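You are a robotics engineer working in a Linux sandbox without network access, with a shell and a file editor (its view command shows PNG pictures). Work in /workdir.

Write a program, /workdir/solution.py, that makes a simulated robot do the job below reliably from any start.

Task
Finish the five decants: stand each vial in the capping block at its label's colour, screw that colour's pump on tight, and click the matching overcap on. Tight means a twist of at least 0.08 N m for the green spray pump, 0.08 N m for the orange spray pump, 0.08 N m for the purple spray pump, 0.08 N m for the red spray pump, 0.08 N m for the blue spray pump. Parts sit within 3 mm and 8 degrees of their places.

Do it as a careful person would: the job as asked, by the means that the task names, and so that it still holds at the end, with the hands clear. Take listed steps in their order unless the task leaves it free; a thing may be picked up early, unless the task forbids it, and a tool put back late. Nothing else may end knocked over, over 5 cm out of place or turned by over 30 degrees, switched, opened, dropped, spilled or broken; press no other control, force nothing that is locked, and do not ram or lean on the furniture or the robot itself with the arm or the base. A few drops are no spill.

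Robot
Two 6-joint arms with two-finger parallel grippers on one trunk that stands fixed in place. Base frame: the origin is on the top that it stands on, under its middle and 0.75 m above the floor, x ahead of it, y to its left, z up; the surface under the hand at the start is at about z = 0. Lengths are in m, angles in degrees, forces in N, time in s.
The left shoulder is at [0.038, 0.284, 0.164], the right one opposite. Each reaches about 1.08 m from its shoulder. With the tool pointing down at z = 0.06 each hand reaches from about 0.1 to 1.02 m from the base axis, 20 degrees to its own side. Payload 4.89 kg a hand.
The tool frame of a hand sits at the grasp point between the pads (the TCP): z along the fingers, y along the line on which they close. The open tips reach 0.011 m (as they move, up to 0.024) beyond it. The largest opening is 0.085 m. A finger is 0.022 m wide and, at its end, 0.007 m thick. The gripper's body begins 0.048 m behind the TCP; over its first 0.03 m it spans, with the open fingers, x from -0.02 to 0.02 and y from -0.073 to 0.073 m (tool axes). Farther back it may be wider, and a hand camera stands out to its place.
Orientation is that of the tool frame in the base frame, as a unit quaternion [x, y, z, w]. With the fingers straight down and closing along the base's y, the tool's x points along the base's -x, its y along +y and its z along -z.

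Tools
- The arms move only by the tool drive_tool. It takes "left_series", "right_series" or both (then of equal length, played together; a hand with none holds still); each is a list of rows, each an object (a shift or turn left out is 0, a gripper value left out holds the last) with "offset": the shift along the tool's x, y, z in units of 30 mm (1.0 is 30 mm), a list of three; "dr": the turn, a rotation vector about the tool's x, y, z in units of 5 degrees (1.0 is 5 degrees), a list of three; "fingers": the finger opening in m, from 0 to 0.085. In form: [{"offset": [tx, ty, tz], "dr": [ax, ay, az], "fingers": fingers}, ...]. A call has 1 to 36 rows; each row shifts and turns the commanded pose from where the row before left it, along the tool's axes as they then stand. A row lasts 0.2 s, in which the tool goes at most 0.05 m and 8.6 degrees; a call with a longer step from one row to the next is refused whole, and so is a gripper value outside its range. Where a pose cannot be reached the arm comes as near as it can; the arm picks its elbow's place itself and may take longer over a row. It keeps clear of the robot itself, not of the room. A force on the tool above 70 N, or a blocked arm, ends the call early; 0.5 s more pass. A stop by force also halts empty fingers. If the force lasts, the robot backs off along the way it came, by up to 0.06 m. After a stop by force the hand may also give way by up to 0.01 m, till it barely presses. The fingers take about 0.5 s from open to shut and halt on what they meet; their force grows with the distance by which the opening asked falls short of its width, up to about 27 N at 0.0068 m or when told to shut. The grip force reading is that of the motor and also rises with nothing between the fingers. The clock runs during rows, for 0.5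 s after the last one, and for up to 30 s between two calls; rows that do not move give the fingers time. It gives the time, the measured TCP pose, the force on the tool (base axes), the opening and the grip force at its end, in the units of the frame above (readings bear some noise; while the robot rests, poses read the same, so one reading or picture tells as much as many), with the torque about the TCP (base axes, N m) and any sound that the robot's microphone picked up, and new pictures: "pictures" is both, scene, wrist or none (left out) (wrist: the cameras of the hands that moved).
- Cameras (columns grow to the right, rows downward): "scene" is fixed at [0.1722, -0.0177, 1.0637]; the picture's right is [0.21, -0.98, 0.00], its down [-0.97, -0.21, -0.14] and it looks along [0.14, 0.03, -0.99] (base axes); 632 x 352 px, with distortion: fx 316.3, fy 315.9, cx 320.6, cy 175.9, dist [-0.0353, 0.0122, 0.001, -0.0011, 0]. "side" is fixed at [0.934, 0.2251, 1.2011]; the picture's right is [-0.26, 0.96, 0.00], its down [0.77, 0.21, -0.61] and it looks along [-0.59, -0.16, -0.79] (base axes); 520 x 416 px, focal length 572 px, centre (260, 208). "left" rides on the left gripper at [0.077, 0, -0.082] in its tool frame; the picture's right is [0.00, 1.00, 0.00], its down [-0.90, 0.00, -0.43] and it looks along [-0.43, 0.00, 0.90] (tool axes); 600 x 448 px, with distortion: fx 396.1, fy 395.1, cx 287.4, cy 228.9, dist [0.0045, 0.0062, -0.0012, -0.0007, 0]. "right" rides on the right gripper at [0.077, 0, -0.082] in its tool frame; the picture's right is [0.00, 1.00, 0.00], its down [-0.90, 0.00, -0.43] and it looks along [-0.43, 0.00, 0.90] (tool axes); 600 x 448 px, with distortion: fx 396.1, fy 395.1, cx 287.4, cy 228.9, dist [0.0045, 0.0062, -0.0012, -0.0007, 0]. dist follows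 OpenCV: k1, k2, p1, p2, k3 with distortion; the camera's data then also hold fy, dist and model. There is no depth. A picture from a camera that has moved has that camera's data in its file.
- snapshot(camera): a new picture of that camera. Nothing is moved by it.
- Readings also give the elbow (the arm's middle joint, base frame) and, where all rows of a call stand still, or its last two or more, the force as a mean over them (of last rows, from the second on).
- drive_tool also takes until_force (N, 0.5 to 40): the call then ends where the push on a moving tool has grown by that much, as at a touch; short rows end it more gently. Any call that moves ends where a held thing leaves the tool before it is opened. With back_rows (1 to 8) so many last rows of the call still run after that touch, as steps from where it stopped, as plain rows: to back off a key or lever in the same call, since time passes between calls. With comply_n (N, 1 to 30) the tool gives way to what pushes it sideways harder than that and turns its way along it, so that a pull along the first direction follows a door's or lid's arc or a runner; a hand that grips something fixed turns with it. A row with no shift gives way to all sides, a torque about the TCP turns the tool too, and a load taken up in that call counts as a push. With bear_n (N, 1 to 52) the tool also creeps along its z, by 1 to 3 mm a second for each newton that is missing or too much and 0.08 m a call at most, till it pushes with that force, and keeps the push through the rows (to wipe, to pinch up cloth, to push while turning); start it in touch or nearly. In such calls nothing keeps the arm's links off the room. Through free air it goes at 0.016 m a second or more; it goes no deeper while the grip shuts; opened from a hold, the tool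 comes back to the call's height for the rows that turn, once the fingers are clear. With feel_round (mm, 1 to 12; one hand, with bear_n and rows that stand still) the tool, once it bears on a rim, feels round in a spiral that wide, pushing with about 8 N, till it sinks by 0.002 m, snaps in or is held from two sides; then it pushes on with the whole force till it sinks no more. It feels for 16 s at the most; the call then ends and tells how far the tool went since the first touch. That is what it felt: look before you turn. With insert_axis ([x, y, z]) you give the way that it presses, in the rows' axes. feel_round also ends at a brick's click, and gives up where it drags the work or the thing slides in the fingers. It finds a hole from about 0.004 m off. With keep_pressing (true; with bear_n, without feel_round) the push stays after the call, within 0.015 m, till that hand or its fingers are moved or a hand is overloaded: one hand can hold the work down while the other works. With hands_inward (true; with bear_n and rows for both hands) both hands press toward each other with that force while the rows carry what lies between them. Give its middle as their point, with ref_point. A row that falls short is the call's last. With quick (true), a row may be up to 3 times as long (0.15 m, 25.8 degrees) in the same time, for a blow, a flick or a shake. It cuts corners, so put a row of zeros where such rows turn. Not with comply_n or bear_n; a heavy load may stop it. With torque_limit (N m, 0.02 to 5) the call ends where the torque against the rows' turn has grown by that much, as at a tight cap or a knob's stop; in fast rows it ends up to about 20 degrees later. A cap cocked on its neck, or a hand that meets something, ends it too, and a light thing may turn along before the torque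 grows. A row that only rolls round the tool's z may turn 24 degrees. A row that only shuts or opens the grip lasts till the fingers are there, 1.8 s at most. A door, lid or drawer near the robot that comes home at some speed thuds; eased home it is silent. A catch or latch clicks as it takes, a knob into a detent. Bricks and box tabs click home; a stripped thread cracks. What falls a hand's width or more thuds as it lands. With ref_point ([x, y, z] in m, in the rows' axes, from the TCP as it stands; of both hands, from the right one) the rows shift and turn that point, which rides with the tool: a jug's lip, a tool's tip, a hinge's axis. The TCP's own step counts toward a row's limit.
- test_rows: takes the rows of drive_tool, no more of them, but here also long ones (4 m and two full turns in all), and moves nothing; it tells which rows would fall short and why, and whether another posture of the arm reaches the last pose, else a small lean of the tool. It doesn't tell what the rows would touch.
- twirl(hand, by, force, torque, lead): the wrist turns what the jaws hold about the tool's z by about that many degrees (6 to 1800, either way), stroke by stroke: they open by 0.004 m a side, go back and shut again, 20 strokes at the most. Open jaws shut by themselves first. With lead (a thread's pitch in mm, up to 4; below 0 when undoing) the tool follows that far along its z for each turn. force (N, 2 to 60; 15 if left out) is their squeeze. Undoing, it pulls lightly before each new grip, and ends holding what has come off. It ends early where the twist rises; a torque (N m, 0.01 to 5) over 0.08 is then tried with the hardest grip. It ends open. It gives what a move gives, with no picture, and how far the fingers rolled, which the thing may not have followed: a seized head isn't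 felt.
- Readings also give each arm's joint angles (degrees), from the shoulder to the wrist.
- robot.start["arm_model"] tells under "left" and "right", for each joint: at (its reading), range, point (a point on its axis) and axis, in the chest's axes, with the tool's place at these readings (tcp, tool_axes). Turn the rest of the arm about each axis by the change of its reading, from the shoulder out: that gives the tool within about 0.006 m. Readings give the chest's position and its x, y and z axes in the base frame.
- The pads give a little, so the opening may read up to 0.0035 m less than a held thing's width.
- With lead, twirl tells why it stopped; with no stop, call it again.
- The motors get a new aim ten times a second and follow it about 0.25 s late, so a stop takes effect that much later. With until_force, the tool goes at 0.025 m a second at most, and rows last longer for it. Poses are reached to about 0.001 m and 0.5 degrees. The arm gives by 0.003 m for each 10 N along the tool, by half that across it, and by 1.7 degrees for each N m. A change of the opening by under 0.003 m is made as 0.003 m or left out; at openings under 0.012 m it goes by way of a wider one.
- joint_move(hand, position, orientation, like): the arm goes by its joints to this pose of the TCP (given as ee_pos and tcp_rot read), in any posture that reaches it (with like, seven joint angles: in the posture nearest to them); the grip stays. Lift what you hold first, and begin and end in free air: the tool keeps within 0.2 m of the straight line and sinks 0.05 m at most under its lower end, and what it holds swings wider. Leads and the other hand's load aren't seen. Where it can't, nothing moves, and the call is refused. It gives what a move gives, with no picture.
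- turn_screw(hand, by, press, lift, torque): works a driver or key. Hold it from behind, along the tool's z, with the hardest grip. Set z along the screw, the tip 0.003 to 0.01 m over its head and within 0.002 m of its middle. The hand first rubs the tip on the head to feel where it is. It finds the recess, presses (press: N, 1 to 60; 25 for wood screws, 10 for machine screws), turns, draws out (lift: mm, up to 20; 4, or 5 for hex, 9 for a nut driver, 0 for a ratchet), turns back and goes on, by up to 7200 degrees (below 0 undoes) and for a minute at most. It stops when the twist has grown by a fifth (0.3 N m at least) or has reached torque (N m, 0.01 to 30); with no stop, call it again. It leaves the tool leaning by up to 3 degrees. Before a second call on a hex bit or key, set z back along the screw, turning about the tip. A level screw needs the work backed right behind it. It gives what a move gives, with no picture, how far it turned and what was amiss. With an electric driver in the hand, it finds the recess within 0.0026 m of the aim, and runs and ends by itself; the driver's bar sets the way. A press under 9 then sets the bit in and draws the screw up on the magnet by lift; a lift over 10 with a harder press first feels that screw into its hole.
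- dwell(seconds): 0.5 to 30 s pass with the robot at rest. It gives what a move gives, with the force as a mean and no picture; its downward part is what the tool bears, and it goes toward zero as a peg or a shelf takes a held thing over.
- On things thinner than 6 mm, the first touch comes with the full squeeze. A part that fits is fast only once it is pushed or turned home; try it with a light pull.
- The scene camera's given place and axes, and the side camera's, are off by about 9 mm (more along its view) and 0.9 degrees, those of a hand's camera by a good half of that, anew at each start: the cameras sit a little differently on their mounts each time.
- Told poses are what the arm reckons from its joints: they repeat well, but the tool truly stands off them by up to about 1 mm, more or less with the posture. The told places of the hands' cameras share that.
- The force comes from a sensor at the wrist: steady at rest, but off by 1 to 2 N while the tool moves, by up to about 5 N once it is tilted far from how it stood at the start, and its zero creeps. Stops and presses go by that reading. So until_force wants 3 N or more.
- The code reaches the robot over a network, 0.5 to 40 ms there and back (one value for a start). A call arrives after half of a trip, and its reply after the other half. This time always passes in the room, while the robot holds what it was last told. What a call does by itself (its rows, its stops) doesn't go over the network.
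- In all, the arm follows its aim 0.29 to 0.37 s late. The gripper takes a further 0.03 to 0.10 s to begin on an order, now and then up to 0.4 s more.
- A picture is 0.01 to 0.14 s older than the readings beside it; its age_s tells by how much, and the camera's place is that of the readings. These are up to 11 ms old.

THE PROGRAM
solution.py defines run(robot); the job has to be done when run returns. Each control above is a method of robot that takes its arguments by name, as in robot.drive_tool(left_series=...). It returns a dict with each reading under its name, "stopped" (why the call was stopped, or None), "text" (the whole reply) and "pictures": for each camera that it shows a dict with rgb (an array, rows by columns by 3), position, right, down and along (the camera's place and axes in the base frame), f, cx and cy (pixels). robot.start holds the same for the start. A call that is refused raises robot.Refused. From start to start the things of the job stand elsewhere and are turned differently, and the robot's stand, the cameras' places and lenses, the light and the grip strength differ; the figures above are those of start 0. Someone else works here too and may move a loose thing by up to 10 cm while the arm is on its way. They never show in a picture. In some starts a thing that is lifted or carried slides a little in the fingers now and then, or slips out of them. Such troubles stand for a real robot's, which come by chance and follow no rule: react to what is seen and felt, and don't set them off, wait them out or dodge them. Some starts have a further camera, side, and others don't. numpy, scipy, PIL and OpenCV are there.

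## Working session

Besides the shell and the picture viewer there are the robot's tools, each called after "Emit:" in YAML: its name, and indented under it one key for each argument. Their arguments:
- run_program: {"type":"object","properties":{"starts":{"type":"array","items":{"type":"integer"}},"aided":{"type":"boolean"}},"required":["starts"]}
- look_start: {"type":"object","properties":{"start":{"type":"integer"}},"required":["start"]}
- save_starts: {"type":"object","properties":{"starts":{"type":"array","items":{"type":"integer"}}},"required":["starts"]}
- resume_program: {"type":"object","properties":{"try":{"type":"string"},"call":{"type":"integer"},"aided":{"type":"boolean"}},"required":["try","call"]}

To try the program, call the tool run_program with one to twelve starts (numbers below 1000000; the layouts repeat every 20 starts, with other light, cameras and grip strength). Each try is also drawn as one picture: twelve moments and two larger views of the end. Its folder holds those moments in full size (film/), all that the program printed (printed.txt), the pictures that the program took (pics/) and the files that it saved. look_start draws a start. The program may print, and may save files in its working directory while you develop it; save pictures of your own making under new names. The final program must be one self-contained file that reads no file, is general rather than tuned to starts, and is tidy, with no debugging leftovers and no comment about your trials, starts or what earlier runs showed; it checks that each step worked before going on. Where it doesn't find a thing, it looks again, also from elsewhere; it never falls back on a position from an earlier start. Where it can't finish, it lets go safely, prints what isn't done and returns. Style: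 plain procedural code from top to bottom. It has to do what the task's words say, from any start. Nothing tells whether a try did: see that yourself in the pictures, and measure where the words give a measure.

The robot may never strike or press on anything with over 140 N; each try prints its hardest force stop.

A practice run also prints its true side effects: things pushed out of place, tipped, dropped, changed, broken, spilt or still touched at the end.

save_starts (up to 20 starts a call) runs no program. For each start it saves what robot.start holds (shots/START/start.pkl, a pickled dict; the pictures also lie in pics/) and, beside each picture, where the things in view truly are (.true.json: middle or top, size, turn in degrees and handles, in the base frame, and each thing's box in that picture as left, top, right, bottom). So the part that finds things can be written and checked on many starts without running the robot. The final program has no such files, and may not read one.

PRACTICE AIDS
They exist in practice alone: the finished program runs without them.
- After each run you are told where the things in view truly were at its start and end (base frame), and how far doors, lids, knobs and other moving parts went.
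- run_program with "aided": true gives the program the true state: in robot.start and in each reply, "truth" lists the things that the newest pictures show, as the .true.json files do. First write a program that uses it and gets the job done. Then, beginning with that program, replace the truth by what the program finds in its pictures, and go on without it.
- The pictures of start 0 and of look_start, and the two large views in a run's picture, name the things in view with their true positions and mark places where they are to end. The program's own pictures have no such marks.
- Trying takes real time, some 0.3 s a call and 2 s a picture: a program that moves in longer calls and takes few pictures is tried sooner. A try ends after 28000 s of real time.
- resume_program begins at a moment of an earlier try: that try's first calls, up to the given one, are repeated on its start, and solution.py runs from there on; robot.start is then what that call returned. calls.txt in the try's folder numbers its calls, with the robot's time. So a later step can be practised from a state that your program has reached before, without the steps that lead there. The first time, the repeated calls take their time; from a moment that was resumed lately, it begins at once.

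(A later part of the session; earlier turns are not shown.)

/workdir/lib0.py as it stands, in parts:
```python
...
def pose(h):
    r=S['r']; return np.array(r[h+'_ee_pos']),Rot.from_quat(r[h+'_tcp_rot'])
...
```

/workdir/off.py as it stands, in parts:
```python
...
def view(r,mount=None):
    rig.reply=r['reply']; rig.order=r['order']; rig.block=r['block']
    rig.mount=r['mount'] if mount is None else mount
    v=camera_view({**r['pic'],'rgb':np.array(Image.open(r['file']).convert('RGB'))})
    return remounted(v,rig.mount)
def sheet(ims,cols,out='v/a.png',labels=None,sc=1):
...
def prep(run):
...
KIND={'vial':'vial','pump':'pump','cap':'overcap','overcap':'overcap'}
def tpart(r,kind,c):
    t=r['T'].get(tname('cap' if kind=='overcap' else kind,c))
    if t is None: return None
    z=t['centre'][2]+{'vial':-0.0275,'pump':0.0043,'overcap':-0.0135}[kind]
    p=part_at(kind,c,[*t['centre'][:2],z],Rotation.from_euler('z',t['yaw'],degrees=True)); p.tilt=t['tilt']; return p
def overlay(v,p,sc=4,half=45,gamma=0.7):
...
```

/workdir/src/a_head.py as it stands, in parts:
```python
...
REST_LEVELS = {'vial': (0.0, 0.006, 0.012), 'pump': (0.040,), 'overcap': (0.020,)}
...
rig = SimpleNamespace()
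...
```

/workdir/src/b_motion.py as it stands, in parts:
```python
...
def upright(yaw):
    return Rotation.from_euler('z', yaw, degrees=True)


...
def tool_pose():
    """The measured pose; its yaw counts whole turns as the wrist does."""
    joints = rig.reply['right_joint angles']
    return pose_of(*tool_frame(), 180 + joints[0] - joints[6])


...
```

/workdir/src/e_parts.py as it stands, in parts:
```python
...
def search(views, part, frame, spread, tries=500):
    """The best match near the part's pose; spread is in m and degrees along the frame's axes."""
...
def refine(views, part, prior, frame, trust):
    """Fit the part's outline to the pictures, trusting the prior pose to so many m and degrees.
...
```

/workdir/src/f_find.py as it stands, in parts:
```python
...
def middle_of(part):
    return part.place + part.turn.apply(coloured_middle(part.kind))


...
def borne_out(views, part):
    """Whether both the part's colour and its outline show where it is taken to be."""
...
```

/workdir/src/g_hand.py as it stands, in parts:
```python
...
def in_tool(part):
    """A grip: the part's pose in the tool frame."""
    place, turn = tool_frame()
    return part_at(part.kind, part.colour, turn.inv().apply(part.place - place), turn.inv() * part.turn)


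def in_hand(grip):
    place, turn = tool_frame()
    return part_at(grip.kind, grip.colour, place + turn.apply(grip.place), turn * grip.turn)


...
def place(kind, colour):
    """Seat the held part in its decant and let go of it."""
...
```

View /workdir/v/a.png

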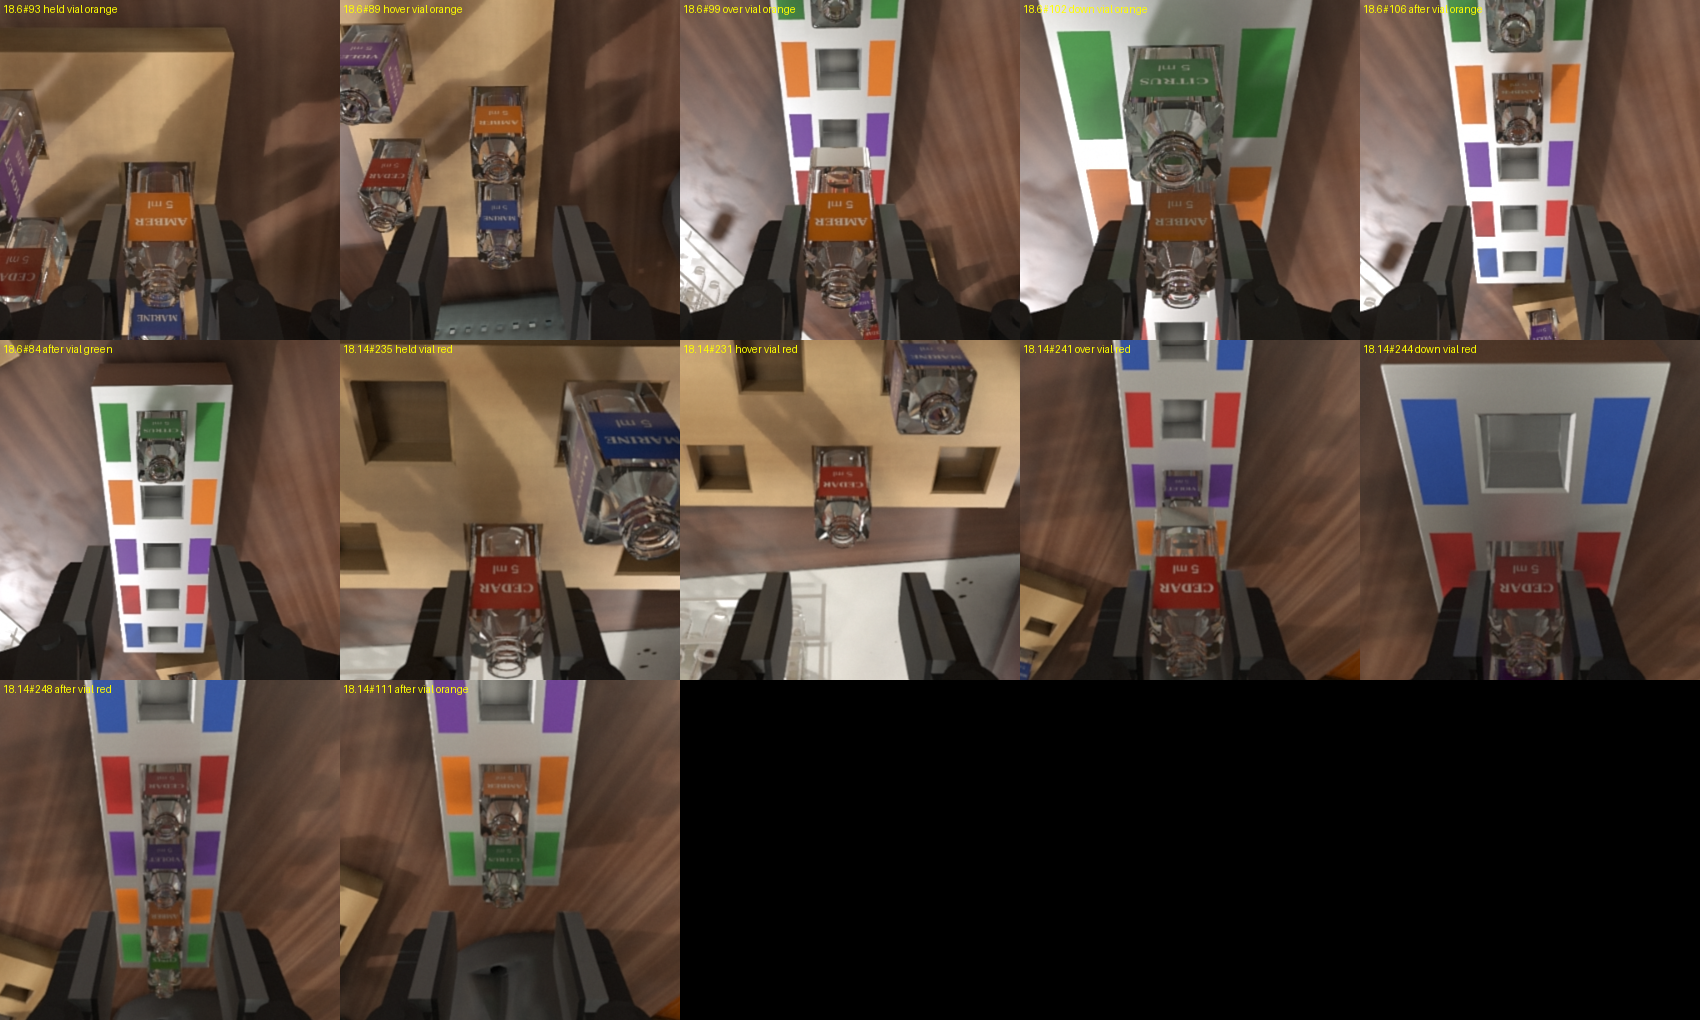

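```bash
cd /workdir && sed -n '/===== pump green/,$p' runs/018_start14/log.txt | grep -E ">>|feel|torque_limit|snap" | grep -v "cand" | sed -E "s/stopped in row.*//; s/drive \{'(torque_limit|until_force)': //" | cut -c1-140 | sed -n 1,150p | awk 'NR<=75 || /=====|standing|grip|sits|height|snap|FAIL/' | head -120
```

```text
   >> ===== pump green
   >> standing pump green [294.  -40.1  39.6] moved [-0.   0.7 -0. ] s 0.99 L 0.92
   >> standing pump green [294.8 -40.2  39.6] moved [ 0.7 -0.1  0. ] s 0.82 L 0.98
   >> grasp [-0.3  0.3  0.3]
   >> grip [-0.1 -0.1 -0.2] [-0.1 -1.  -0. ] s 0.84 L 0.94 z 139.3
   >> block [-0.03 -0.25  0.07 -0.02]
   >> aim error [0.7 0.1]
   >> grip [-0.1  0.  -0.3] [-0.  -1.6 -0. ] s 0.82 L 0.95 z 60.8
   >> height -0.7 True
   >> block [-0.2   0.07 -0.04  0.03]
   >> sits [0.2 0.2 0.6] lean 1.1 s 0.94 L 0.96
   >> block [ 0.31 -0.01 -0.11 -0.05]
#444 394s 0.05} [152.0,259.0,87.1] yaw=292.3 z=[-0.0,0.2] F=[1.0,0.1,1.6] Tz=0.0 w=12.8 
   >> turned 83 twist -0.02 
#445 396s 0.05} [152.1,258.8,87.1] yaw=285.2 z=[-0.0,0.3] F=[1.1,1.4,3.1] Tz=0.03 w=12.8  
   >> turned 90 twist 0.01 None
#449 407s 0.05} [152.3,258.6,85.9] yaw=285.0 z=[0.0,-0.2] F=[0.9,-1.1,0.6] Tz=0.01 w=12.8  
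   >> turned 180 twist -0.01 None
#453 418s 0.05} [152.4,258.4,86.3] yaw=285.0 z=[-0.0,0.2] F=[0.8,-1.7,3.9] Tz=0.04 w=12.8  
   >> turned 270 twist 0.04 None
#457 427s 0.05} [152.4,258.8,86.5] yaw=297.0 z=[0.2,0.3] F=[1.1,-0.5,0.3] Tz=0.0 w=12.8 
   >> turned 348 twist -0.01 
#458 428s 0.05} [152.4,258.8,86.4] yaw=292.4 z=[0.2,0.3] F=[1.4,0.0,0.3] Tz=0.04 w=12.8 
   >> turned 353 twist 0.03 
#459 429s 0.05} [152.4,258.8,86.4] yaw=287.8 z=[0.2,0.3] F=[0.8,-0.5,0.6] Tz=0.0 w=12.8 
   >> turned 357 twist -0.01 
#463 436s 0.05} [152.2,259.3,87.4] yaw=13.1 z=[0.1,0.0] F=[1.7,-0.7,0.2] Tz=0.01 w=13.3 
   >> turned 359 twist 0.01 
#464 437s 0.05} [152.1,259.4,87.2] yaw=8.3 z=[0.1,0.1] F=[1.4,-0.4,0.4] Tz=0.01 w=13.3 
   >> turned 364 twist 0.01 
#465 438s 0.05} [152.2,259.2,87.2] yaw=3.0 z=[0.1,0.0] F=[1.1,-0.2,0.7] Tz=0.0 w=13.3 
   >> turned 369 twist 0.00 
#466 439s 0.05} [152.2,259.1,87.2] yaw=357.3 z=[0.1,-0.0] F=[1.6,-0.6,0.5] Tz=0.0 w=13.3 
   >> turned 375 twist 0.00 
#467 440s 0.05} [152.3,259.0,87.1] yaw=351.6 z=[0.1,-0.0] F=[1.2,-0.1,0.8] Tz=0.01 w=13.3 
   >> turned 381 twist 0.01 
#468 441s 0.05} [152.3,259.0,87.1] yaw=344.4 z=[0.1,-0.0] F=[0.9,0.0,0.7] Tz=0.0 w=13.3 
   >> turned 388 twist 0.00 
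#469 443s 0.05} [152.3,259.0,87.1] yaw=338.4 z=[0.1,0.1] F=[1.1,-0.4,1.0] Tz=-0.01 w=13.3 
   >> turned 394 twist -0.01 
#470 444s 0.05} [152.3,258.9,87.1] yaw=333.2 z=[0.1,0.1] F=[1.4,-0.3,0.5] Tz=0.02 w=13.3 
   >> turned 399 twist 0.02 
#471 445s 0.05} [152.2,259.0,87.1] yaw=327.7 z=[0.1,-0.0] F=[1.5,-0.3,0.0] Tz=0.0 w=13.3 
   >> turned 404 twist 0.00 
#472 446s 0.05} [152.3,259.0,87.1] yaw=321.0 z=[0.1,-0.0] F=[1.0,-0.5,0.2] Tz=0.02 w=13.3 
   >> turned 411 twist 0.02 
#473 447s 0.05} [152.3,259.0,87.1] yaw=316.0 z=[0.1,-0.0] F=[1.0,-0.3,0.7] Tz=0.01 w=12.8 
   >> turned 416 twist 0.01 
#474 448s 0.05} [152.3,259.0,87.1] yaw=311.6 z=[0.1,-0.0] F=[1.1,-0.5,0.3] Tz=0.01 w=13.3 
   >> turned 421 twist 0.01 
#475 449s 0.05} [152.2,259.0,87.1] yaw=308.0 z=[0.1,-0.1] F=[1.1,-0.5,0.0] Tz=0.01 w=13.3 
   >> turned 424 twist 0.01 
#476 450s 0.05} [152.3,259.0,87.1] yaw=303.7 z=[0.1,-0.1] F=[0.9,-0.6,1.1] Tz=0.0 w=13.3 
   >> turned 428 twist 0.00 
#477 452s 0.05} [152.2,259.1,87.1] yaw=298.5 z=[0.1,-0.1] F=[1.5,-0.6,0.3] Tz=-0.02 w=13.3 
   >> turned 434 twist -0.02 
#478 453s 0.05} [152.3,259.1,87.0] yaw=295.1 z=[0.1,-0.1] F=[1.4,-0.7,1.0] Tz=0.01 w=13.3 
   >> turned 437 twist 0.01 
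#479 454s 0.05} [152.3,259.1,87.0] yaw=291.1 z=[0.1,-0.1] F=[1.6,-0.5,0.6] Tz=-0.01 w=13.3 
   >> turned 441 twist -0.01 
#480 455s 0.05} [152.3,259.2,87.0] yaw=287.1 z=[0.3,-0.0] F=[0.8,-0.1,0.6] Tz=0.02 w=13.3 
   >> turned 445 twist 0.02 
#484 461s 0.05} [152.2,257.9,86.3] yaw=13.2 z=[-0.0,0.2] F=[1.3,-0.3,0.2] Tz=0.0 w=12.8 
   >> turned 447 twist -0.01 
#485 462s 0.05} [152.1,258.0,86.3] yaw=10.4 z=[-0.0,0.2] F=[1.1,0.1,0.6] Tz=0.02 w=13.3 
   >> turned 450 twist 0.01 
#486 463s 0.05} [152.0,258.2,86.3] yaw=7.1 z=[-0.0,0.3] F=[1.4,-0.7,0.6] Tz=0.01 w=13.3 
   >> turned 453 twist 0.00 
#487 464s 0.05} [152.1,258.4,86.6] yaw=1.5 z=[-0.0,0.3] F=[0.9,-0.4,0.5] Tz=0.04 w=13.3 
   >> turned 459 twist 0.03 
#488 466s 0.05} [152.0,258.5,86.5] yaw=355.8 z=[0.0,0.3] F=[1.2,-0.3,1.1] Tz=0.0 w=13.3 
   >> turned 464 twist -0.01 
#489 467s 0.05} [152.0,258.6,86.5] yaw=348.0 z=[0.0,0.3] F=[0.6,-0.9,0.5] Tz=0.0 w=12.8 
   >> turned 472 twist -0.01 
#490 468s 0.05} [152.1,258.7,86.5] yaw=341.4 z=[0.0,0.2] F=[1.3,-0.2,0.4] Tz=0.01 w=13.3 
   >> ===== pump purple
   >> standing pump purple [287.3  33.4  39.9] moved [ 0.1  0.6 -0. ] s 0.99 L 0.64
   >> standing pump purple [288.   33.6  39.9] moved [0.7 0.2 0. ] s 0.74 L 0.89
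   >> grip [-0.  -0.1 -0.5] [-0.1 -1.2 -0. ] s 0.85 L 0.93 z 138.7
   >> grip [-0.  -0.1 -0.4] [-0.2 -0.9 -0. ] s 0.78 L 0.95 z 66.2
```

```bash
cd /workdir && python - <<'E'
import re
L=open('runs/018_start14/log.txt').read().split('\n')
on=False; cur=[]
for l in L:
    if '===== pump' in l or '===== overcap' in l:
        if cur: print(' '.join(cur)); cur=[]
        on=True
    if not on: continue
    m=re.search(r'turned (\d+) twist (\S+)',l)
    if m: cur.append(f"{m[1]}:{int(round(float(m[2])*100))}")
    elif re.search(r'=====|grip|sits|height|snap|FAIL|feel|standing over',l): print(re.sub('stopped in row.*heard','heard',l)[:200])
E
grep -E "^ +T (purple spray|violet|capping)" runs/018_start14/log.txt | tr -s ' ' | tr '\n' ';' | cut -c1-1500; sed -n '1,12p' runs/018_start14/calls.txt | cut -c1-200; grep real runs/018_start14/log.txt
```

```text
   >> ===== pump green
   >> grip [-0.1 -0.1 -0.2] [-0.1 -1.  -0. ] s 0.84 L 0.94 z 139.3
   >> grip [-0.1  0.  -0.3] [-0.  -1.6 -0. ] s 0.82 L 0.95 z 60.8
   >> height -0.7 True
   >> sits [0.2 0.2 0.6] lean 1.1 s 0.94 L 0.96
83:-2 90:1 180:-1 270:4 348:-1 353:3 357:-1 359:1 364:1 369:0 375:0 381:1 388:0 394:-1 399:2 404:0 411:2 416:1 421:1 424:1 428:0 434:-2 437:1 441:-1 445:2 447:-1 450:1 453:0 459:3 464:-1 472:-1 479:0 483:0 488:1 494:0 499:-1 504:-2 507:-1 511:-1 516:-1 519:1 524:1 529:0 534:3 536:2 539:0 542:1 547:2 553:1 559:1 566:1 570:-1 574:1 579:0 584:0 589:1 594:0 598:1 601:2 606:1 611:1 617:1 620:0 623:5 627:18
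   >> ===== pump purple
   >> grip [-0.  -0.1 -0.5] [-0.1 -1.2 -0. ] s 0.85 L 0.93 z 138.7
   >> grip [-0.  -0.1 -0.4] [-0.2 -0.9 -0. ] s 0.78 L 0.95 z 66.2
   >> height 4.9 True
#550 551s drive {'bear_n': 5,'feel_round': 3,'insert_axis': [0.00446415624546859,0.008948313190961683,0.9999499982499387]} [187.5,179.1,87.1] yaw=232.6 z=[-0.6,0.1] F=[1.0,-0.3,0.9] Tz=-0.01 w=13.3 st
   >> grip [-0.  -0.1 -0. ] [-0.2 -1.7 -0. ] s 0.84 L 0.95 z 61.2
   >> height -0.4 True
   >> sits [0.1 0.5 1.3] lean 0.7 s 0.88 L 0.96
   >> FAILED the pump does not come tight
126:0 252:3 349:2 357:-1 363:0 367:1 371:0 375:-1 377:1 379:-3 384:-3 390:-2 394:-2 399:-3 404:-3 409:-1 415:-2 421:0 427:-2 432:-1 438:-3 442:-1 450:-2 453:-2 459:-2 464:-2 468:0 474:0 481:-1 485:-2 490:-2 493:-1 497:0 501:0 503:-1 510:0 515:1 519:-1 524:0 529:1 535:1 542:-1 546:0 550:-1 556:0 561:1 567:-1 573:3 577:1 581:-2 586:0 591:1 597:0 602:-2 605:-1 607:0 611:1 616:-1 621:1 626:0 628:1 632:1 637:2 642:2 647:4 653:2 661:3 668:2 672:4 676:2 681:1 686:0 692:2 699:0 703:2 708:0 712:1 716:2 723:2 727:2 731:2 735:2 739:2 745:1 749:2 751:1 752:-1 755:0 762:0 766:0 771:2 777:-2 781:-2 787:1 792:0 796:0 800:0 804:-2 811:1 816:-1 822:1 826:-1 830:0 835:1 842:0 847:0 853:0 859:0 863:-1 865:1 870:-2 874:-1 876:0 883:-1 888:0 892:1 898:1 903:0 908:2 913:2 920:0 924:1 929:-1 934:1 940:-1 947:0 951:1 956:-1 960:0 965:0 971:1 976:-1 980:-1 983:0 988:-1 995:-1 999:0
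   >> ===== pump blue
   >> grip [-0.  -0.1 -0.7] [-0.2 -1.7 -0. ] s 0.86 L 0.92 z 138.3
   >> grip [-0.   0.  -0.5] [-0.1 -1.7 -0. ] s 0.80 L 0.95 z 65.7
   >> height 4.5 True
#746 807s drive {'bear_n': 5,'feel_round': 3,'insert_axis': [0.003574193006422347,-0.0026881451598386313,0.9999899994599709]} [221.0,100.0,87.2] yaw=233.1 z=[-0.8,0.0] F=[0.9,-0.3,1.0] Tz=-0.01 w=12.8
   >> grip [-0.   0.1 -0.9] [-0.3 -2.4 -0. ] s 0.85 L 0.95 z 60.5
   >> height -1.2 True
   >> sits [0.1 0.7 0.7] lean 0.6 s 0.90 L 0.97
126:1 252:0 342:1 349:2 356:1 363:-2 370:1 375:3 377:15
   >> ===== overcap green
   >> standing overcap green [248.1 -81.8  20. ] moved [0.2 0.5 0. ] s 0.99 L 0.94
   >> standing overcap green [248.9 -82.3  20. ] moved [ 0.7 -0.5 -0. ] s 0.89 L 0.99
   >> grip [-0.2 -0.  -1.5] [ 0.1 -3.8  0. ] s 0.91 L 0.97 z 131.4
   >> grip [-0.   0.  -0.2] [ 0.3 -0.6  0. ] s 0.80 L 0.98 z 68.2
   >> height 8.4 True
   >> sits [-1.2 -0.9 -1. ] lean 1.1 s 0.92 L 0.94
#809 890s drive {'until_force': 25} [152.1,259.6,110.3] yaw=217.8 z=[0.1,0.1] F=[1.6,0.0,3.1] Tz=-0.02 w=0.0 heard: snap']
   >> ===== overcap blue
   >> standing overcap blue [244.5 -45.2  20. ] moved [-0.2  0.3 -0. ] s 0.85 L 0.65
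   >> standing overcap blue [244.2 -44.6  20.1] moved [-0.3  0.6  0. ] s 0.59 L 0.90
   >> grip [-0.1  0.1 -1.4] [-0.4 -2.9 -0. ] s 0.77 L 0.94 z 130.5
   >> grip [-0.1  0.  -0.2] [-0.1 -0.4 -0. ] s 0.53 L 0.93 z 68.8
   >> height 9.0 True
   >> sits [-0.5 -0.1  0.1] lean 0.5 s 0.97 L 0.91
#837 920s drive {'until_force': 25} [218.8,101.0,110.3] yaw=232.6 z=[-0.1,-0.1] F=[1.8,-0.5,2.1] Tz=0.0 w=0.0 heard: snap']
 T capping block [185, 183, 16] -67.0 0 ; T violet decant vial [278, 357, 34] -97.0 0 ; T purple spray pump [287, 33, 36] -85.0 0 ; T violet decant vial [186, 183, 142] -66.0 0 rel[2.6, 1.6, -22.2]; T violet decant vial [186, 183, 40] -66.0 2 rel[1.5, 0.9, -22.3]; T violet decant vial [186, 183, 40] -66.0 0 ; T capping block [186, 180, 16] -67.0 0 ; T violet decant vial [186, 180, 40] -67.0 0 ; T purple spray pump [186, 179, 136] 1.0 0 rel[-0.1, -0.1, -28.8]; T purple spray pump [186, 179, 63] 1.0 0 rel[0.3, -0.5, -29.2]; T purple spray pump [187, 179, 58] 4.0 1 rel[-0.5, -0.6, -28.9]; T violet decant vial [186, 179, 40] -70.0 0 ; T purple spray pump [186, 179, 56] -2.0 0 ;
1 0.9 s drive_tool
2 5.9 s drive_tool
3 5.9 s test_rows
4 9.1 s drive_tool
5 9.1 s snapshot
6 9.2 s test_rows
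7 9.2 s test_rows
8 12.0 s drive_tool
9 12.0 s snapshot
10 12.0 s test_rows
11 12.0 s test_rows
12 14.6 s drive_tool
   >> real time 900 cpu 74
```

```bash
cd /workdir && sed -n '/===== pump purple/,/===== pump blue/p' runs/018_start14/log.txt | grep -v turned | sed -E "s/stopped in row ([0-9]+).{14}(.{30}).*/S\1 \2/; s/drive \{'(torque_limit|until_force)': //" | cut -c1-150 | sed -n '22,62p'; sed -n '/===== pump green/,/===== pump purple/p' runs/018_start14/log.txt | grep " T "; sed -n '/===== pump blue/,$p' runs/018_start14/log.txt | grep " T "
```

```text
#549 pic down pump purple
      T purple spray pump [186, 179, 63] 1.0 0 rel[0.3, -0.5, -29.2]
   >> grip [-0.  -0.1 -0.4] [-0.2 -0.9 -0. ] s 0.78 L 0.95 z 66.2
   >> height 4.9 True
#550 551s drive {'bear_n': 5,'feel_round': 3,'insert_axis': [0.00446415624546859,0.008948313190961683,0.9999499982499387]} [187.5,179.1,87.1] yaw=232.
#551 552s drive  [187.6,178.7,88.7] yaw=232.6 z=[-0.6,0.1] F=[0.7,-0.6,-0.1] Tz=-0.01 w=13.3  
#552 553s 3.5} [187.5,179.6,86.9] yaw=232.6 z=[-0.6,0.1] F=[1.0,-0.4,1.3] Tz=0.02 w=13.3 S3  the force on the tool changed
#553 pic down pump purple
      T purple spray pump [187, 179, 58] 4.0 1 rel[-0.5, -0.6, -28.9]
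   >> grip [-0.  -0.1 -0. ] [-0.2 -1.7 -0. ] s 0.84 L 0.95 z 61.2
   >> height -0.4 True
#554 554s drive  [187.4,179.5,86.9] yaw=232.6 z=[-0.6,0.1] F=[1.1,-0.4,0.6] Tz=0.02 w=23.2  
#555 556s drive  [187.1,179.2,111.7] yaw=232.6 z=[-0.5,0.3] F=[1.2,-1.1,0.4] Tz=0.0 w=23.2  
#556 557s drive  [187.3,179.3,140.0] yaw=232.6 z=[-0.6,0.1] F=[0.7,-0.3,0.1] Tz=-0.01 w=23.2  
#557 pic after pump purple
   >> block [ 0.02  0.19 -0.08  0.02]
   >> sits [0.1 0.5 1.3] lean 0.7 s 0.88 L 0.96
#560 560s drive  [185.3,179.6,139.8] yaw=293.1 z=[0.1,0.1] F=[1.2,-0.7,0.3] Tz=0.01 w=26.1  
#561 pic settle purple
   >> block [-0.13 -0.25 -0.09 -0.08]
#562 560s drive  [185.5,178.7,120.1] yaw=293.0 z=[0.0,-0.0] F=[1.1,-1.0,0.3] Tz=0.03 w=26.1  
#563 563s 5} [185.3,179.2,87.0] yaw=293.0 z=[0.0,-0.0] F=[-0.1,0.2,0.6] Tz=0.03 w=26.1  
#564 564s drive  [185.3,179.2,87.0] yaw=293.0 z=[0.0,-0.0] F=[0.1,0.4,0.7] Tz=0.03 w=26.1  
#565 565s drive  [185.3,179.2,87.0] yaw=293.0 z=[0.0,-0.0] F=[0.0,0.2,0.8] Tz=0.03 w=13.3  
#566 570s 0.05} [186.3,179.4,86.2] yaw=166.8 z=[0.2,0.3] F=[1.2,-1.3,4.0] Tz=0.03 w=13.3  
#567 571s drive  [186.2,179.5,85.2] yaw=166.8 z=[0.1,-0.2] F=[1.1,-0.8,1.0] Tz=0.01 w=21.2  
#568 576s drive  [186.1,179.2,86.3] yaw=292.8 z=[0.1,-0.1] F=[1.0,-0.5,0.8] Tz=-0.01 w=21.2  
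#569 577s drive  [186.1,179.2,86.4] yaw=292.8 z=[0.1,0.1] F=[0.6,-0.4,1.0] Tz=-0.01 w=13.3  
#570 586s 0.05} [185.7,179.6,85.4] yaw=166.9 z=[-0.1,-0.2] F=[0.5,-0.7,3.4] Tz=0.02 w=13.3  
#571 587s drive  [185.7,179.6,84.4] yaw=166.9 z=[-0.1,-0.2] F=[0.8,-0.8,0.8] Tz=0.01 w=21.2  
#572 591s drive  [185.5,179.5,85.8] yaw=293.0 z=[0.2,0.0] F=[0.8,-0.2,-0.2] Tz=0.01 w=21.2  
#573 592s drive  [185.5,179.5,85.9] yaw=293.0 z=[0.2,0.0] F=[1.2,-0.2,0.1] Tz=0.01 w=13.3  
#574 597s 0.05} [185.7,179.4,85.3] yaw=195.7 z=[0.2,-0.1] F=[0.8,-1.2,0.3] Tz=0.03 w=13.3 S19  the torque grew by the amount
#575 598s 0.05} [185.7,179.4,85.2] yaw=188.4 z=[0.2,-0.1] F=[0.4,-1.0,0.5] Tz=0.0 w=13.3 S4  the torque grew by the amount
#576 599s 0.05} [185.7,179.4,85.2] yaw=181.8 z=[0.2,-0.1] F=[0.7,-0.3,0.4] Tz=0.01 w=13.3 S4  the torque grew by the amount
#577 600s 0.05} [185.8,179.4,85.2] yaw=177.8 z=[0.1,-0.1] F=[1.4,-0.9,0.5] Tz=0.02 w=13.3 S3  the torque grew by the amount
#578 602s 0.05} [185.7,179.4,85.2] yaw=174.3 z=[0.1,-0.1] F=[0.3,-0.2,0.7] Tz=0.01 w=13.3 S3  the torque grew by the amount
#579 603s 0.05} [185.7,179.4,85.2] yaw=170.0 z=[0.1,-0.1] F=[0.6,0.0,1.0] Tz=0.0 w=13.3 S4  the torque grew by the amount
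#580 604s 0.05} [185.6,179.4,85.2] yaw=167.6 z=[0.1,-0.1] F=[0.8,-0.7,0.3] Tz=0.02 w=13.3 S3  the torque grew by the amount
#581 605s drive  [185.6,179.4,85.2] yaw=167.6 z=[0.1,-0.1] F=[1.0,-0.6,0.3] Tz=0.0 w=21.2  
#582 609s drive  [185.5,179.6,87.2] yaw=292.8 z=[-0.1,0.1] F=[1.3,-0.4,-0.1] Tz=0.02 w=21.2  
      T green spray pump [153, 258, 136] 2.0 0 rel[0.0, 0.0, -30.0]
      T green spray pump [153, 259, 58] 2.0 0 rel[0.1, 1.1, -29.5]
      T violet decant vial [186, 179, 40] -70.0 0 
      T purple spray pump [186, 179, 56] -2.0 0 
      T blue spray pump [219, 99, 136] -53.0 0 rel[0.0, 0.0, -28.9]
      T blue spray pump [219, 100, 63] -53.0 0 rel[-0.5, 0.1, -29.1]
      T blue spray pump [220, 100, 58] -53.0 1 rel[-0.9, -0.2, -29.3]
      T marine decant vial [219, 100, 40] -161.0 0 
      T blue spray pump [219, 100, 56] -57.0 0 
      T green overcap [152, 258, 147] 11.0 0 rel[0.8, 0.5, -18.5]
      T green overcap [151, 257, 84] 11.0 4 rel[1.2, 0.9, -18.3]
      T green overcap [152, 259, 74] 11.0 0 
      T blue overcap [219, 99, 146] -79.0 1 rel[1.1, 0.5, -18.5]
      T blue overcap [219, 99, 84] -79.0 3 rel[1.5, 1.7, -18.9]
      T blue overcap [220, 100, 74] -81.0 0 
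```

```bash
cd /workdir && cat > t13.py <<'E'
from off import *
ims=[]
for run in sys.argv[1:]:
    R=prep(run); ref=None
    for r in R:
        w=r['tag'].split()
        if not w or w[0] not in('held','over','down','lifted','near') or r['reply']['right_grip_width']<0.005: continue
        v=view(r); rig.pose=tool_pose(); F=upright(rig.pose[3])
        if w[0]=='held':
            K=KIND[w[1]]; c=w[2]; t=tpart(r,K,c)
            if t is None: ref=None; continue
            if K=='vial': t.turn=F
            t.place[2]=min(REST_LEVELS[K],key=lambda z:abs(z-t.place[2]))
            a=refine([v],search([v],t,F,np.array([.002,.002,0,0,0,0])),t,F,np.array([0.003, 0.003, 0.0001, 0.2, 0.2, 2]))
            grip=in_tool(a); ref=None; print(); print(run,K[:4],c[:3],end=' ')
        elif ref is None: continue
        prior=in_hand(grip)
        p=search([v],prior,F,np.array([.003,.0005,.018,0,14,0]))
        q=refine([v],p,prior,F,np.array([.004,.001,.02,1,15,1])); borne_out([v],q)
        if ref is None: ref=in_tool(q); base=prior
        else: base=in_hand(ref)
        d=F.inv().apply(middle_of(q)-middle_of(base))*1e3; a=F.inv().apply((q.turn*base.turn.inv()).as_rotvec(degrees=True))
        print(f"|{w[0][0]} {d[0]:4.1f}{d[2]:6.1f}{a[1]:5.1f}° s{q.support:.1f} L{q.colouring:.1f}",end=' ')
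        if abs(d[2])>2.5 or abs(a[1])>4 or q.support<0.55: ims.append(overlay(v,q,2,75)); print('*',end='')
if ims: sheet(ims[:18],6)
E
python t13.py 18.6 18.14 13.3 13.5 13.2; sed -n '/===== vial red/,/===== vial blue/p' runs/018_start14/log.txt | grep -E "until_force|feel|capping|aim|height" | cut -c1-200
```

```text
18.6 vial gre |h  0.5   0.7  1.3° s0.8 L0.9 |o -0.6  -0.5 -0.2° s0.9 L1.0 |d  2.4   2.6  1.7° s0.8 L1.0 *
18.6 vial ora |h -0.2   0.0  1.2° s0.9 L0.7 |o -1.0  -0.7 -0.2° s0.9 L0.7 |d  0.3   0.7  0.9° s0.9 L-0.0 
18.6 vial pur |h  0.2   0.4  1.5° s0.8 L1.0 |o  3.7   4.3  2.5° s0.8 L1.0 *|d  2.4   2.5  1.0° s0.8 L0.9 *
18.6 vial red |h  0.8   1.1  1.8° s0.9 L0.8 |o -0.3  -2.6  0.3° s0.9 L0.7 *|d  0.9  -1.3  1.0° s0.8 L0.6 
18.6 vial red |h  2.4   4.4  7.7° s0.7 L0.6 *|o -1.8  -3.3 -5.5° s0.9 L0.7 *|d -0.3  -1.6 -4.7° s0.9 L0.6 *
18.6 vial red |h  2.6   4.4  7.5° s0.7 L0.6 *|o -1.2  -2.7 -4.8° s0.8 L0.7 *|d -0.6  -1.8 -4.3° s0.8 L0.6 *
18.6 vial red |h  2.5   4.6  8.0° s0.8 L0.6 *|o -2.6  -3.9 -5.9° s0.9 L0.7 *|d -0.4  -1.6 -4.5° s0.8 L0.6 *
18.6 vial red |h  2.4   4.4  7.7° s0.7 L0.5 *|o -2.1 -19.7  5.2° s0.9 L0.3 *
18.14 vial gre |h  0.7   0.8  2.3° s0.9 L0.9 |o  3.2   3.4  2.7° s0.8 L0.9 *|d  0.1   0.7  0.9° s1.0 L0.9 
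18.14 vial ora |h -0.6  -0.3  0.8° s1.0 L0.7 |o -0.2  -0.0 -0.0° s1.0 L0.5 |d -1.6  -1.2 -0.5° s1.0 L-0.2 
18.14 vial pur |h -0.5  -0.5 -1.5° s0.9 L1.0 |o  2.3   2.3  1.7° s0.6 L1.0 |d  5.5   5.6  1.2° s0.5 L0.9 *
18.14 vial red |h  1.5   1.5  3.1° s0.8 L0.8 |o -1.3  -1.3 -1.0° s1.0 L0.8 |d -1.0  -1.1 -0.8° s1.0 L0.6 
18.14 vial blu |h  0.7   0.9  2.1° s0.9 L0.9 |o -0.1  -0.5 -0.3° s0.8 L1.0 |d  2.0   1.6  1.6° s0.8 L0.9 |d  2.5   2.2  1.9° s0.9 L1.0 
18.14 pump gre |h -0.4  -0.5 -1.4° s0.8 L0.9 |o -1.6  -1.7 -1.9° s0.9 L0.9 |d -1.8  -1.8 -2.6° s0.9 L0.9 
18.14 pump pur |h -1.1  -1.2 -3.2° s0.8 L0.9 |o -0.5  -0.7  0.1° s0.9 L0.9 |d -0.2  -0.4  0.7° s0.8 L0.9 |d -0.6  -0.3 -0.5° s0.9 L0.9 
18.14 pump blu |h -2.2  -2.5 -5.0° s0.8 L0.9 *|o  1.0   0.8  2.1° s0.9 L0.9 |d  0.5   0.5  1.4° s0.8 L0.9 |d  0.8   0.6  1.3° s0.9 L0.9 
18.14 over gre |h -1.7  -1.9 -4.0° s0.9 L1.0 |o -0.2  -0.4 -0.7° s0.9 L1.0 |d -0.2  -0.4 -1.1° s0.8 L1.0 
18.14 over blu |h -2.5  -2.9 -6.3° s0.9 L0.9 *|o  0.9   0.5  2.0° s0.8 L1.0 |d  0.5   0.1  0.8° s0.6 L1.0 
13.3 vial gre |h  0.8   1.1  1.9° s1.0 L0.9 |l -0.5  -0.5 -0.5° s0.9 L1.0 |o  1.0   0.7  0.5° s1.0 L0.9 |n  1.7   1.5  0.8° s0.9 L1.0 
13.3 vial ora |h -0.7  -0.5  0.8° s1.0 L0.7 |l -0.2 -14.2  0.2° s0.9 L0.6 *|o -0.1 -14.2  0.7° s1.0 L0.3 *|n -1.5 -16.0  0.1° s1.0 L0.1 *
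13.3 vial pur |h -0.6  -0.4  1.0° s0.9 L1.0 |l  1.0   1.0  0.3° s0.9 L1.0 |o  2.2   2.2  1.2° s0.9 L0.9 |n  2.9   3.0  1.9° s1.0 L0.9 *
13.3 vial red |h -0.8  -0.7  0.7° s0.9 L0.8 |l  2.6   2.8  1.6° s0.9 L0.9 *|o  4.4   4.9  3.1° s0.8 L0.9 *|n  3.3   3.4  2.2° s1.0 L0.6 *
13.3 vial blu |h  0.1   0.4  1.4° s1.0 L1.0 |l  0.8   0.8  0.3° s1.0 L1.0 |o  0.1   0.4 -0.0° s0.9 L1.0 |n  1.5   1.7  0.8° s1.0 L1.0 
13.3 pump gre |h -0.5  -0.6 -0.6° s0.9 L0.9 |l -0.9  -1.1 -1.1° s0.9 L0.9 |o -0.1  -0.2  0.5° s0.9 L0.9 |n -0.3  -1.0 -0.7° s0.9 L0.9 
13.3 pump ora |h  0.5  -0.9  6.0° s0.7 L0.5 *|l -2.5  -1.6 -7.9° s0.9 L0.3 *|o -2.6  -2.0 -8.6° s0.9 L0.3 *|n -2.5  -1.9 -9.0° s0.8 L0.5 *
13.3 pump pur |h -1.4  -1.7 -2.5° s0.9 L0.9 |l -1.1  -1.5 -1.7° s0.9 L0.9 |o -1.6  -2.0 -2.2° s0.9 L0.9 |n -0.1  -0.6  0.5° s0.9 L0.9 
13.3 pump red |h -2.1  -2.6 -3.4° s0.9 L0.9 *|l -0.7  -1.0 -0.6° s0.9 L0.8 |o  1.2   0.8  2.6° s0.9 L0.8 |n  0.9   0.9  3.0° s0.8 L0.7 
13.3 pump blu |h -2.5  -3.0 -3.9° s0.9 L0.9 *|l  1.5   1.8  2.7° s0.9 L0.9 |o -0.0   0.0  1.7° s0.9 L0.9 |n  0.2  -0.0  1.7° s0.9 L0.9 
13.3 over gre |h -2.4  -3.1 -5.0° s0.9 L1.0 *|l  0.0  -0.1  1.5° s0.9 L1.0 |o -0.1  -0.6  0.5° s0.9 L1.0 |n -0.2  -0.6  0.2° s1.0 L1.0 
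13.3 over ora |h -3.3  -4.0 -6.8° s0.8 L0.9 *|l -0.4  -0.6  0.4° s0.8 L0.8 |o -0.4  -0.9  1.7° s1.0 L0.5 |n  2.8  -9.5  0.7° s0.3 L0.4 *
13.3 over pur |h -2.7  -3.5 -4.2° s0.8 L0.8 *|l -0.6  -1.1 -0.8° s0.8 L0.9 |o -0.4  -1.1 -1.1° s0.8 L1.0 |n  0.1  -0.3 -0.6° s0.8 L0.9 
13.3 over red |h -2.4  -3.0 -4.4° s0.8 L0.9 *|l -0.4  -0.7  0.2° s0.8 L1.0 |o -1.0  -1.5 -1.0° s0.9 L0.9 |n -0.7  -0.9 -0.7° s0.9 L0.7 
13.3 over blu |h -3.2  -3.9 -5.3° s0.9 L0.9 *|l  0.4   0.3  1.5° s0.8 L0.9 |o  0.8   0.7  0.7° s0.8 L0.9 |n  1.9   2.1  2.9° s0.8 L0.8 
13.5 vial gre |h -0.5  -0.4  0.9° s0.8 L0.9 |l  0.5   0.5  0.2° s0.9 L1.0 |o  2.9   3.3  2.4° s0.9 L1.0 *|n  3.3   3.9  2.8° s0.9 L1.0 *
13.5 vial ora |h -0.8  -0.7  0.6° s1.0 L0.7 |l  0.3   0.2  0.1° s1.0 L0.7 |o  2.2   2.2  1.5° s1.0 L0.8 |n  2.6   2.8  2.1° s0.9 L0.8 *
13.5 vial pur |h -1.0  -0.9  0.5° s0.9 L1.0 |l  1.0   0.9  0.0° s0.9 L0.9 |o  2.6   2.7  1.8° s0.8 L1.0 *|n  3.7   3.9  2.5° s0.7 L1.0 *
13.5 vial red |h -0.4  -0.2  0.9° s0.9 L0.9 |l  0.9   0.9  0.6° s0.9 L0.9 |o  1.6   1.7  1.1° s0.9 L0.9 |n  3.3   3.4  2.2° s0.7 L0.9 *
13.5 vial blu |h -0.8  -0.6  0.5° s0.9 L0.9 |l  2.2   2.2  1.3° s1.0 L1.0 |o  0.8   0.8  0.6° s0.9 L1.0 |n  0.8   0.9  0.8° s0.9 L1.0 
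13.5 pump gre |h -0.1  -0.1 -0.2° s0.9 L1.0 |l -0.1   0.2 -0.0° s0.9 L0.9 |o -0.3  -0.1 -0.1° s0.9 L0.9 |n  0.5   0.7  1.0° s0.9 L0.9 
13.5 pump ora |h  0.5   0.4  1.5° s0.7 L0.4 |l -2.0  -1.7 -3.2° s0.9 L0.3 |o -0.1   0.3 -0.5° s0.9 L0.3 |n -0.2   0.1 -0.6° s0.9 L0.3 
13.5 pump pur |h  0.0   0.0 -0.6° s0.9 L0.9 |l -0.8  -0.6 -1.1° s0.7 L0.9 |o  0.4   0.7  1.2° s0.9 L0.9 |n  0.3   0.7  1.4° s0.9 L0.9 
13.5 pump red |h -1.3  -1.5 -2.3° s0.9 L0.9 |l  0.3   0.6  0.7° s0.9 L0.8 |o  1.6   2.3  3.2° s0.9 L0.8 |n  2.1   2.8  3.7° s0.8 L0.5 *
13.5 pump blu |h -0.8  -0.9 -1.6° s0.9 L0.9 |l  1.0   0.8  1.1° s0.9 L0.9 |o  1.5   1.5  2.5° s0.8 L0.9 |n  1.3   1.3  2.5° s0.8 L0.8 
13.5 over gre |h -0.0  -0.0 -0.4° s0.8 L1.0 |l -0.9  -1.3 -1.4° s0.9 L1.0 |o -1.1  -1.6 -2.7° s1.0 L1.0 |n  0.2 -14.9 -4.0° s0.4 L0.9 *
13.5 over ora |h -1.8  -2.2 -4.5° s0.8 L0.9 *|l -0.8  -1.0 -1.1° s0.8 L0.8 |o  0.2  -1.0  6.4° s0.7 L0.6 *|n -0.7  -0.9 -1.5° s0.8 L0.6 
13.5 over pur |h -2.3  -2.8 -5.1° s0.8 L0.8 *|l -0.1  -0.2  0.2° s0.8 L0.9 |o -0.1   0.3 -0.6° s0.7 L1.0 |n  0.4   0.4  0.8° s0.9 L0.9 
13.5 over red |h -2.2  -2.6 -4.0° s0.9 L0.9 *|l  0.2  -0.2 -0.1° s0.8 L0.9 |o -0.3  -0.4 -0.5° s0.9 L0.8 |n  0.0  -0.4 -0.2° s0.7 L0.4 
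13.5 over blu |h -1.3  -1.6 -3.1° s0.7 L0.9 |l  0.3   0.1  0.4° s0.8 L0.9 |o  0.1   0.1  0.0° s0.7 L0.8 |n  3.9  -8.1  3.3° s0.3 L0.7 *
13.2 vial gre |h  1.8   2.0  2.3° s0.8 L1.0 |l -1.1  -0.8 -0.5° s0.9 L1.0 |o  1.4   1.7  1.2° s0.9 L1.0 |n  1.4   1.7  1.1° s0.9 L1.0 
13.2 vial ora |h  0.5   0.8  1.8° s0.9 L0.8 |l  0.7   0.6  0.0° s1.0 L0.8 |o -1.6  -1.9 -1.3° s1.0 L0.3 |n -0.8  -1.0 -0.7° s1.0 L0.2 
13.2 vial pur |h  1.2   1.4  1.9° s0.9 L1.0 |l  0.9   0.9  0.4° s0.9 L1.0 |o  3.3   3.5  2.0° s0.8 L1.0 *#233 221s drive {'until_force': 5} [281.2,411.6,56.6] yaw=173.6 z=[15.0,-1.5] F=[0.7,-0.8,0.5] Tz=0.04 w=34.5  
   >> aim error [0.3 0.2]
#243 233s drive {'until_force': 3.5} [203.3,141.2,63.0] yaw=292.9 z=[-5.7,13.6] F=[1.4,-0.3,0.7] Tz=0.08 w=21.2 stopped in row 9 (right hand): the force on the tool changed by as much as was asked; th
   >> height 1.1 True
```

View /workdir/v/a.png

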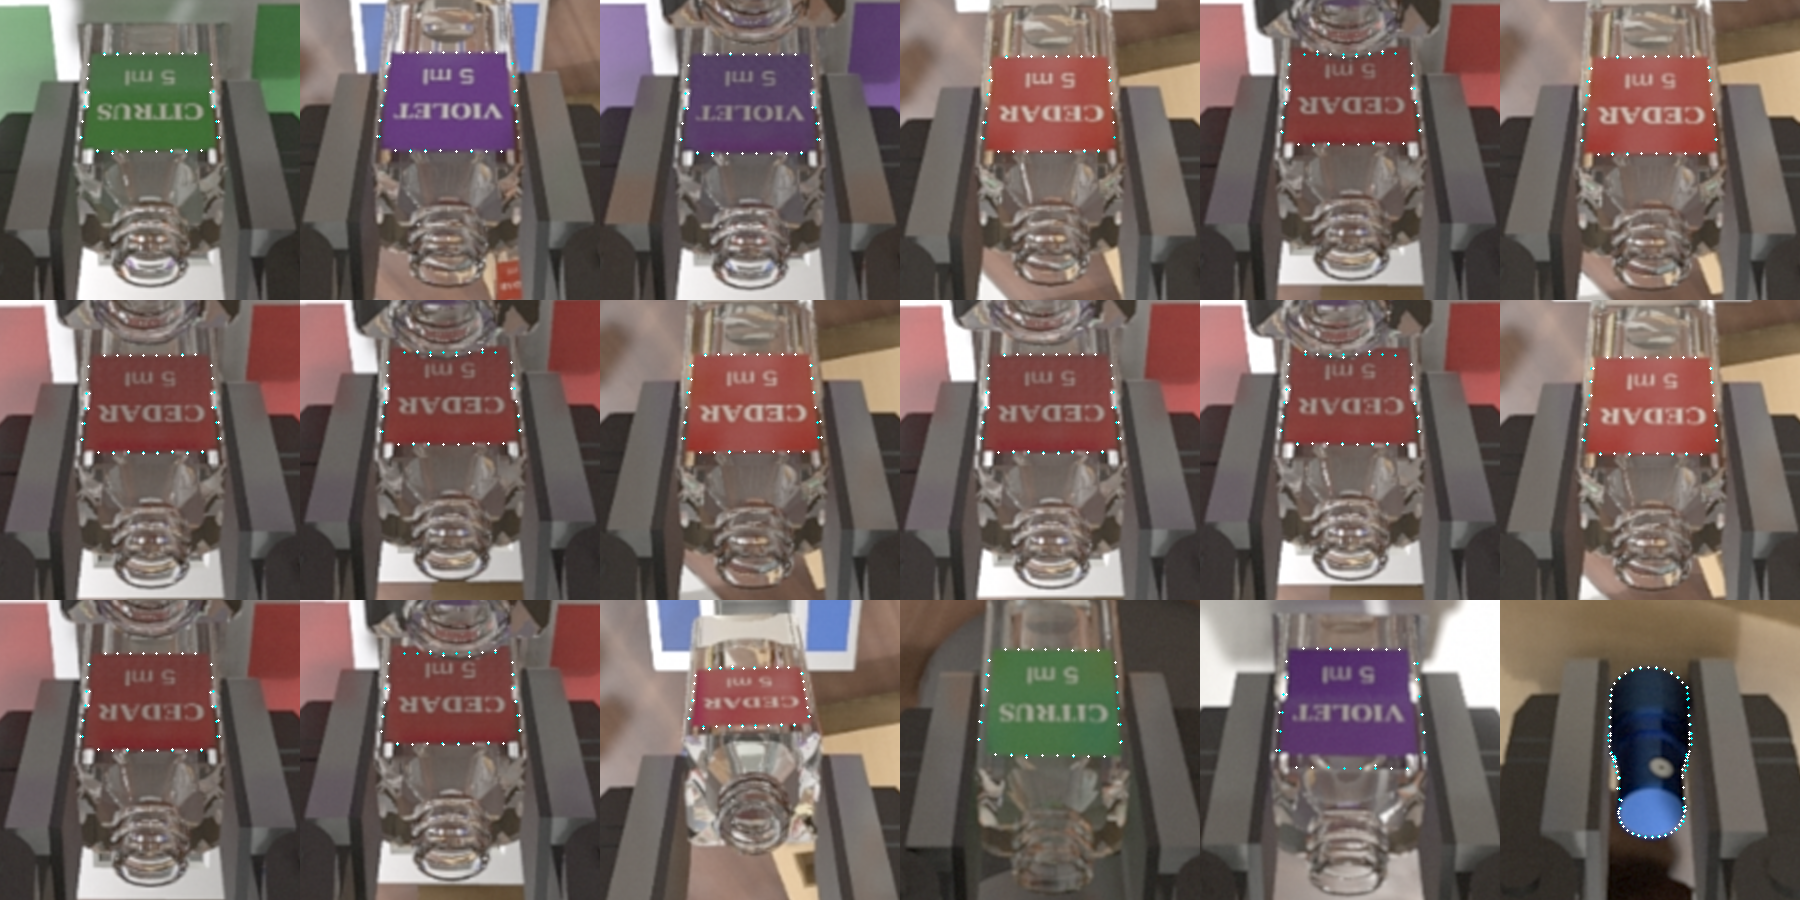

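```bash
cd /workdir && grep -n -B14 -A3 "T capping block \[186, 180" runs/018_start14/log.txt | cut -c1-190
```

```text
391-      T marine decant vial [219, 103, 142] -156.0 1 rel[3.1, 1.2, -21.7]
392-   >> grip [-0.  -0.   0.6] [ 0.   1.5 -0. ] s 0.75 L 0.96 z 115.0
393-   >> block [-0.2   0.07 -0.27  0.13]
394-#357 328s drive  [216.5,102.0,87.8] yaw=203.9 z=[12.0,5.6] F=[0.6,-0.3,-0.5] Tz=0.04 w=20.9  
395-   >> aim error [-0.6 -0.5]
396-#358 329s drive {'until_force': 3.5} [216.9,102.3,80.1] yaw=203.9 z=[12.1,5.6] F=[1.5,-0.6,0.4] Tz=0.07 w=20.9 stopped in row 5 (right hand): the force on the tool changed by as much as 
397-#359 pic down vial blue
398-      T marine decant vial [220, 104, 58] -156.0 2 rel[3.1, 1.7, -22.1]
399-   >> grip [-0.   0.   0.4] [ 0.   0.5 -0. ] s 0.79 L 0.95 z 31.8
400-   >> height 19.4 True
401-#360 349s drive {'bear_n': 5,'feel_round': 3,'insert_axis': [0.23212094811428208,-0.0035728130507587247,0.9726803691107533]} [217.1,99.5,61.6] yaw=203.1 z=[12.6,4.9] F=[0.1,-1.2,1.6] Tz=
402-#361 349s drive  [217.2,99.2,63.3] yaw=203.1 z=[12.6,4.9] F=[1.0,0.1,-0.3] Tz=0.01 w=20.9  
403-#362 351s drive {'until_force': 3.5} [216.8,99.9,61.4] yaw=203.0 z=[12.7,5.0] F=[0.8,-0.4,0.6] Tz=0.04 w=20.9 stopped in row 3 (right hand): the force on the tool changed by as much as w
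404-#363 pic down vial blue
405:      T capping block [186, 180, 16] -67.0 0 
406-      T citrus decant vial [153, 259, 40] -67.0 0 
407-      T amber decant vial [169, 220, 40] -67.0 0 
408-      T violet decant vial [186, 180, 40] -67.0 0 
```

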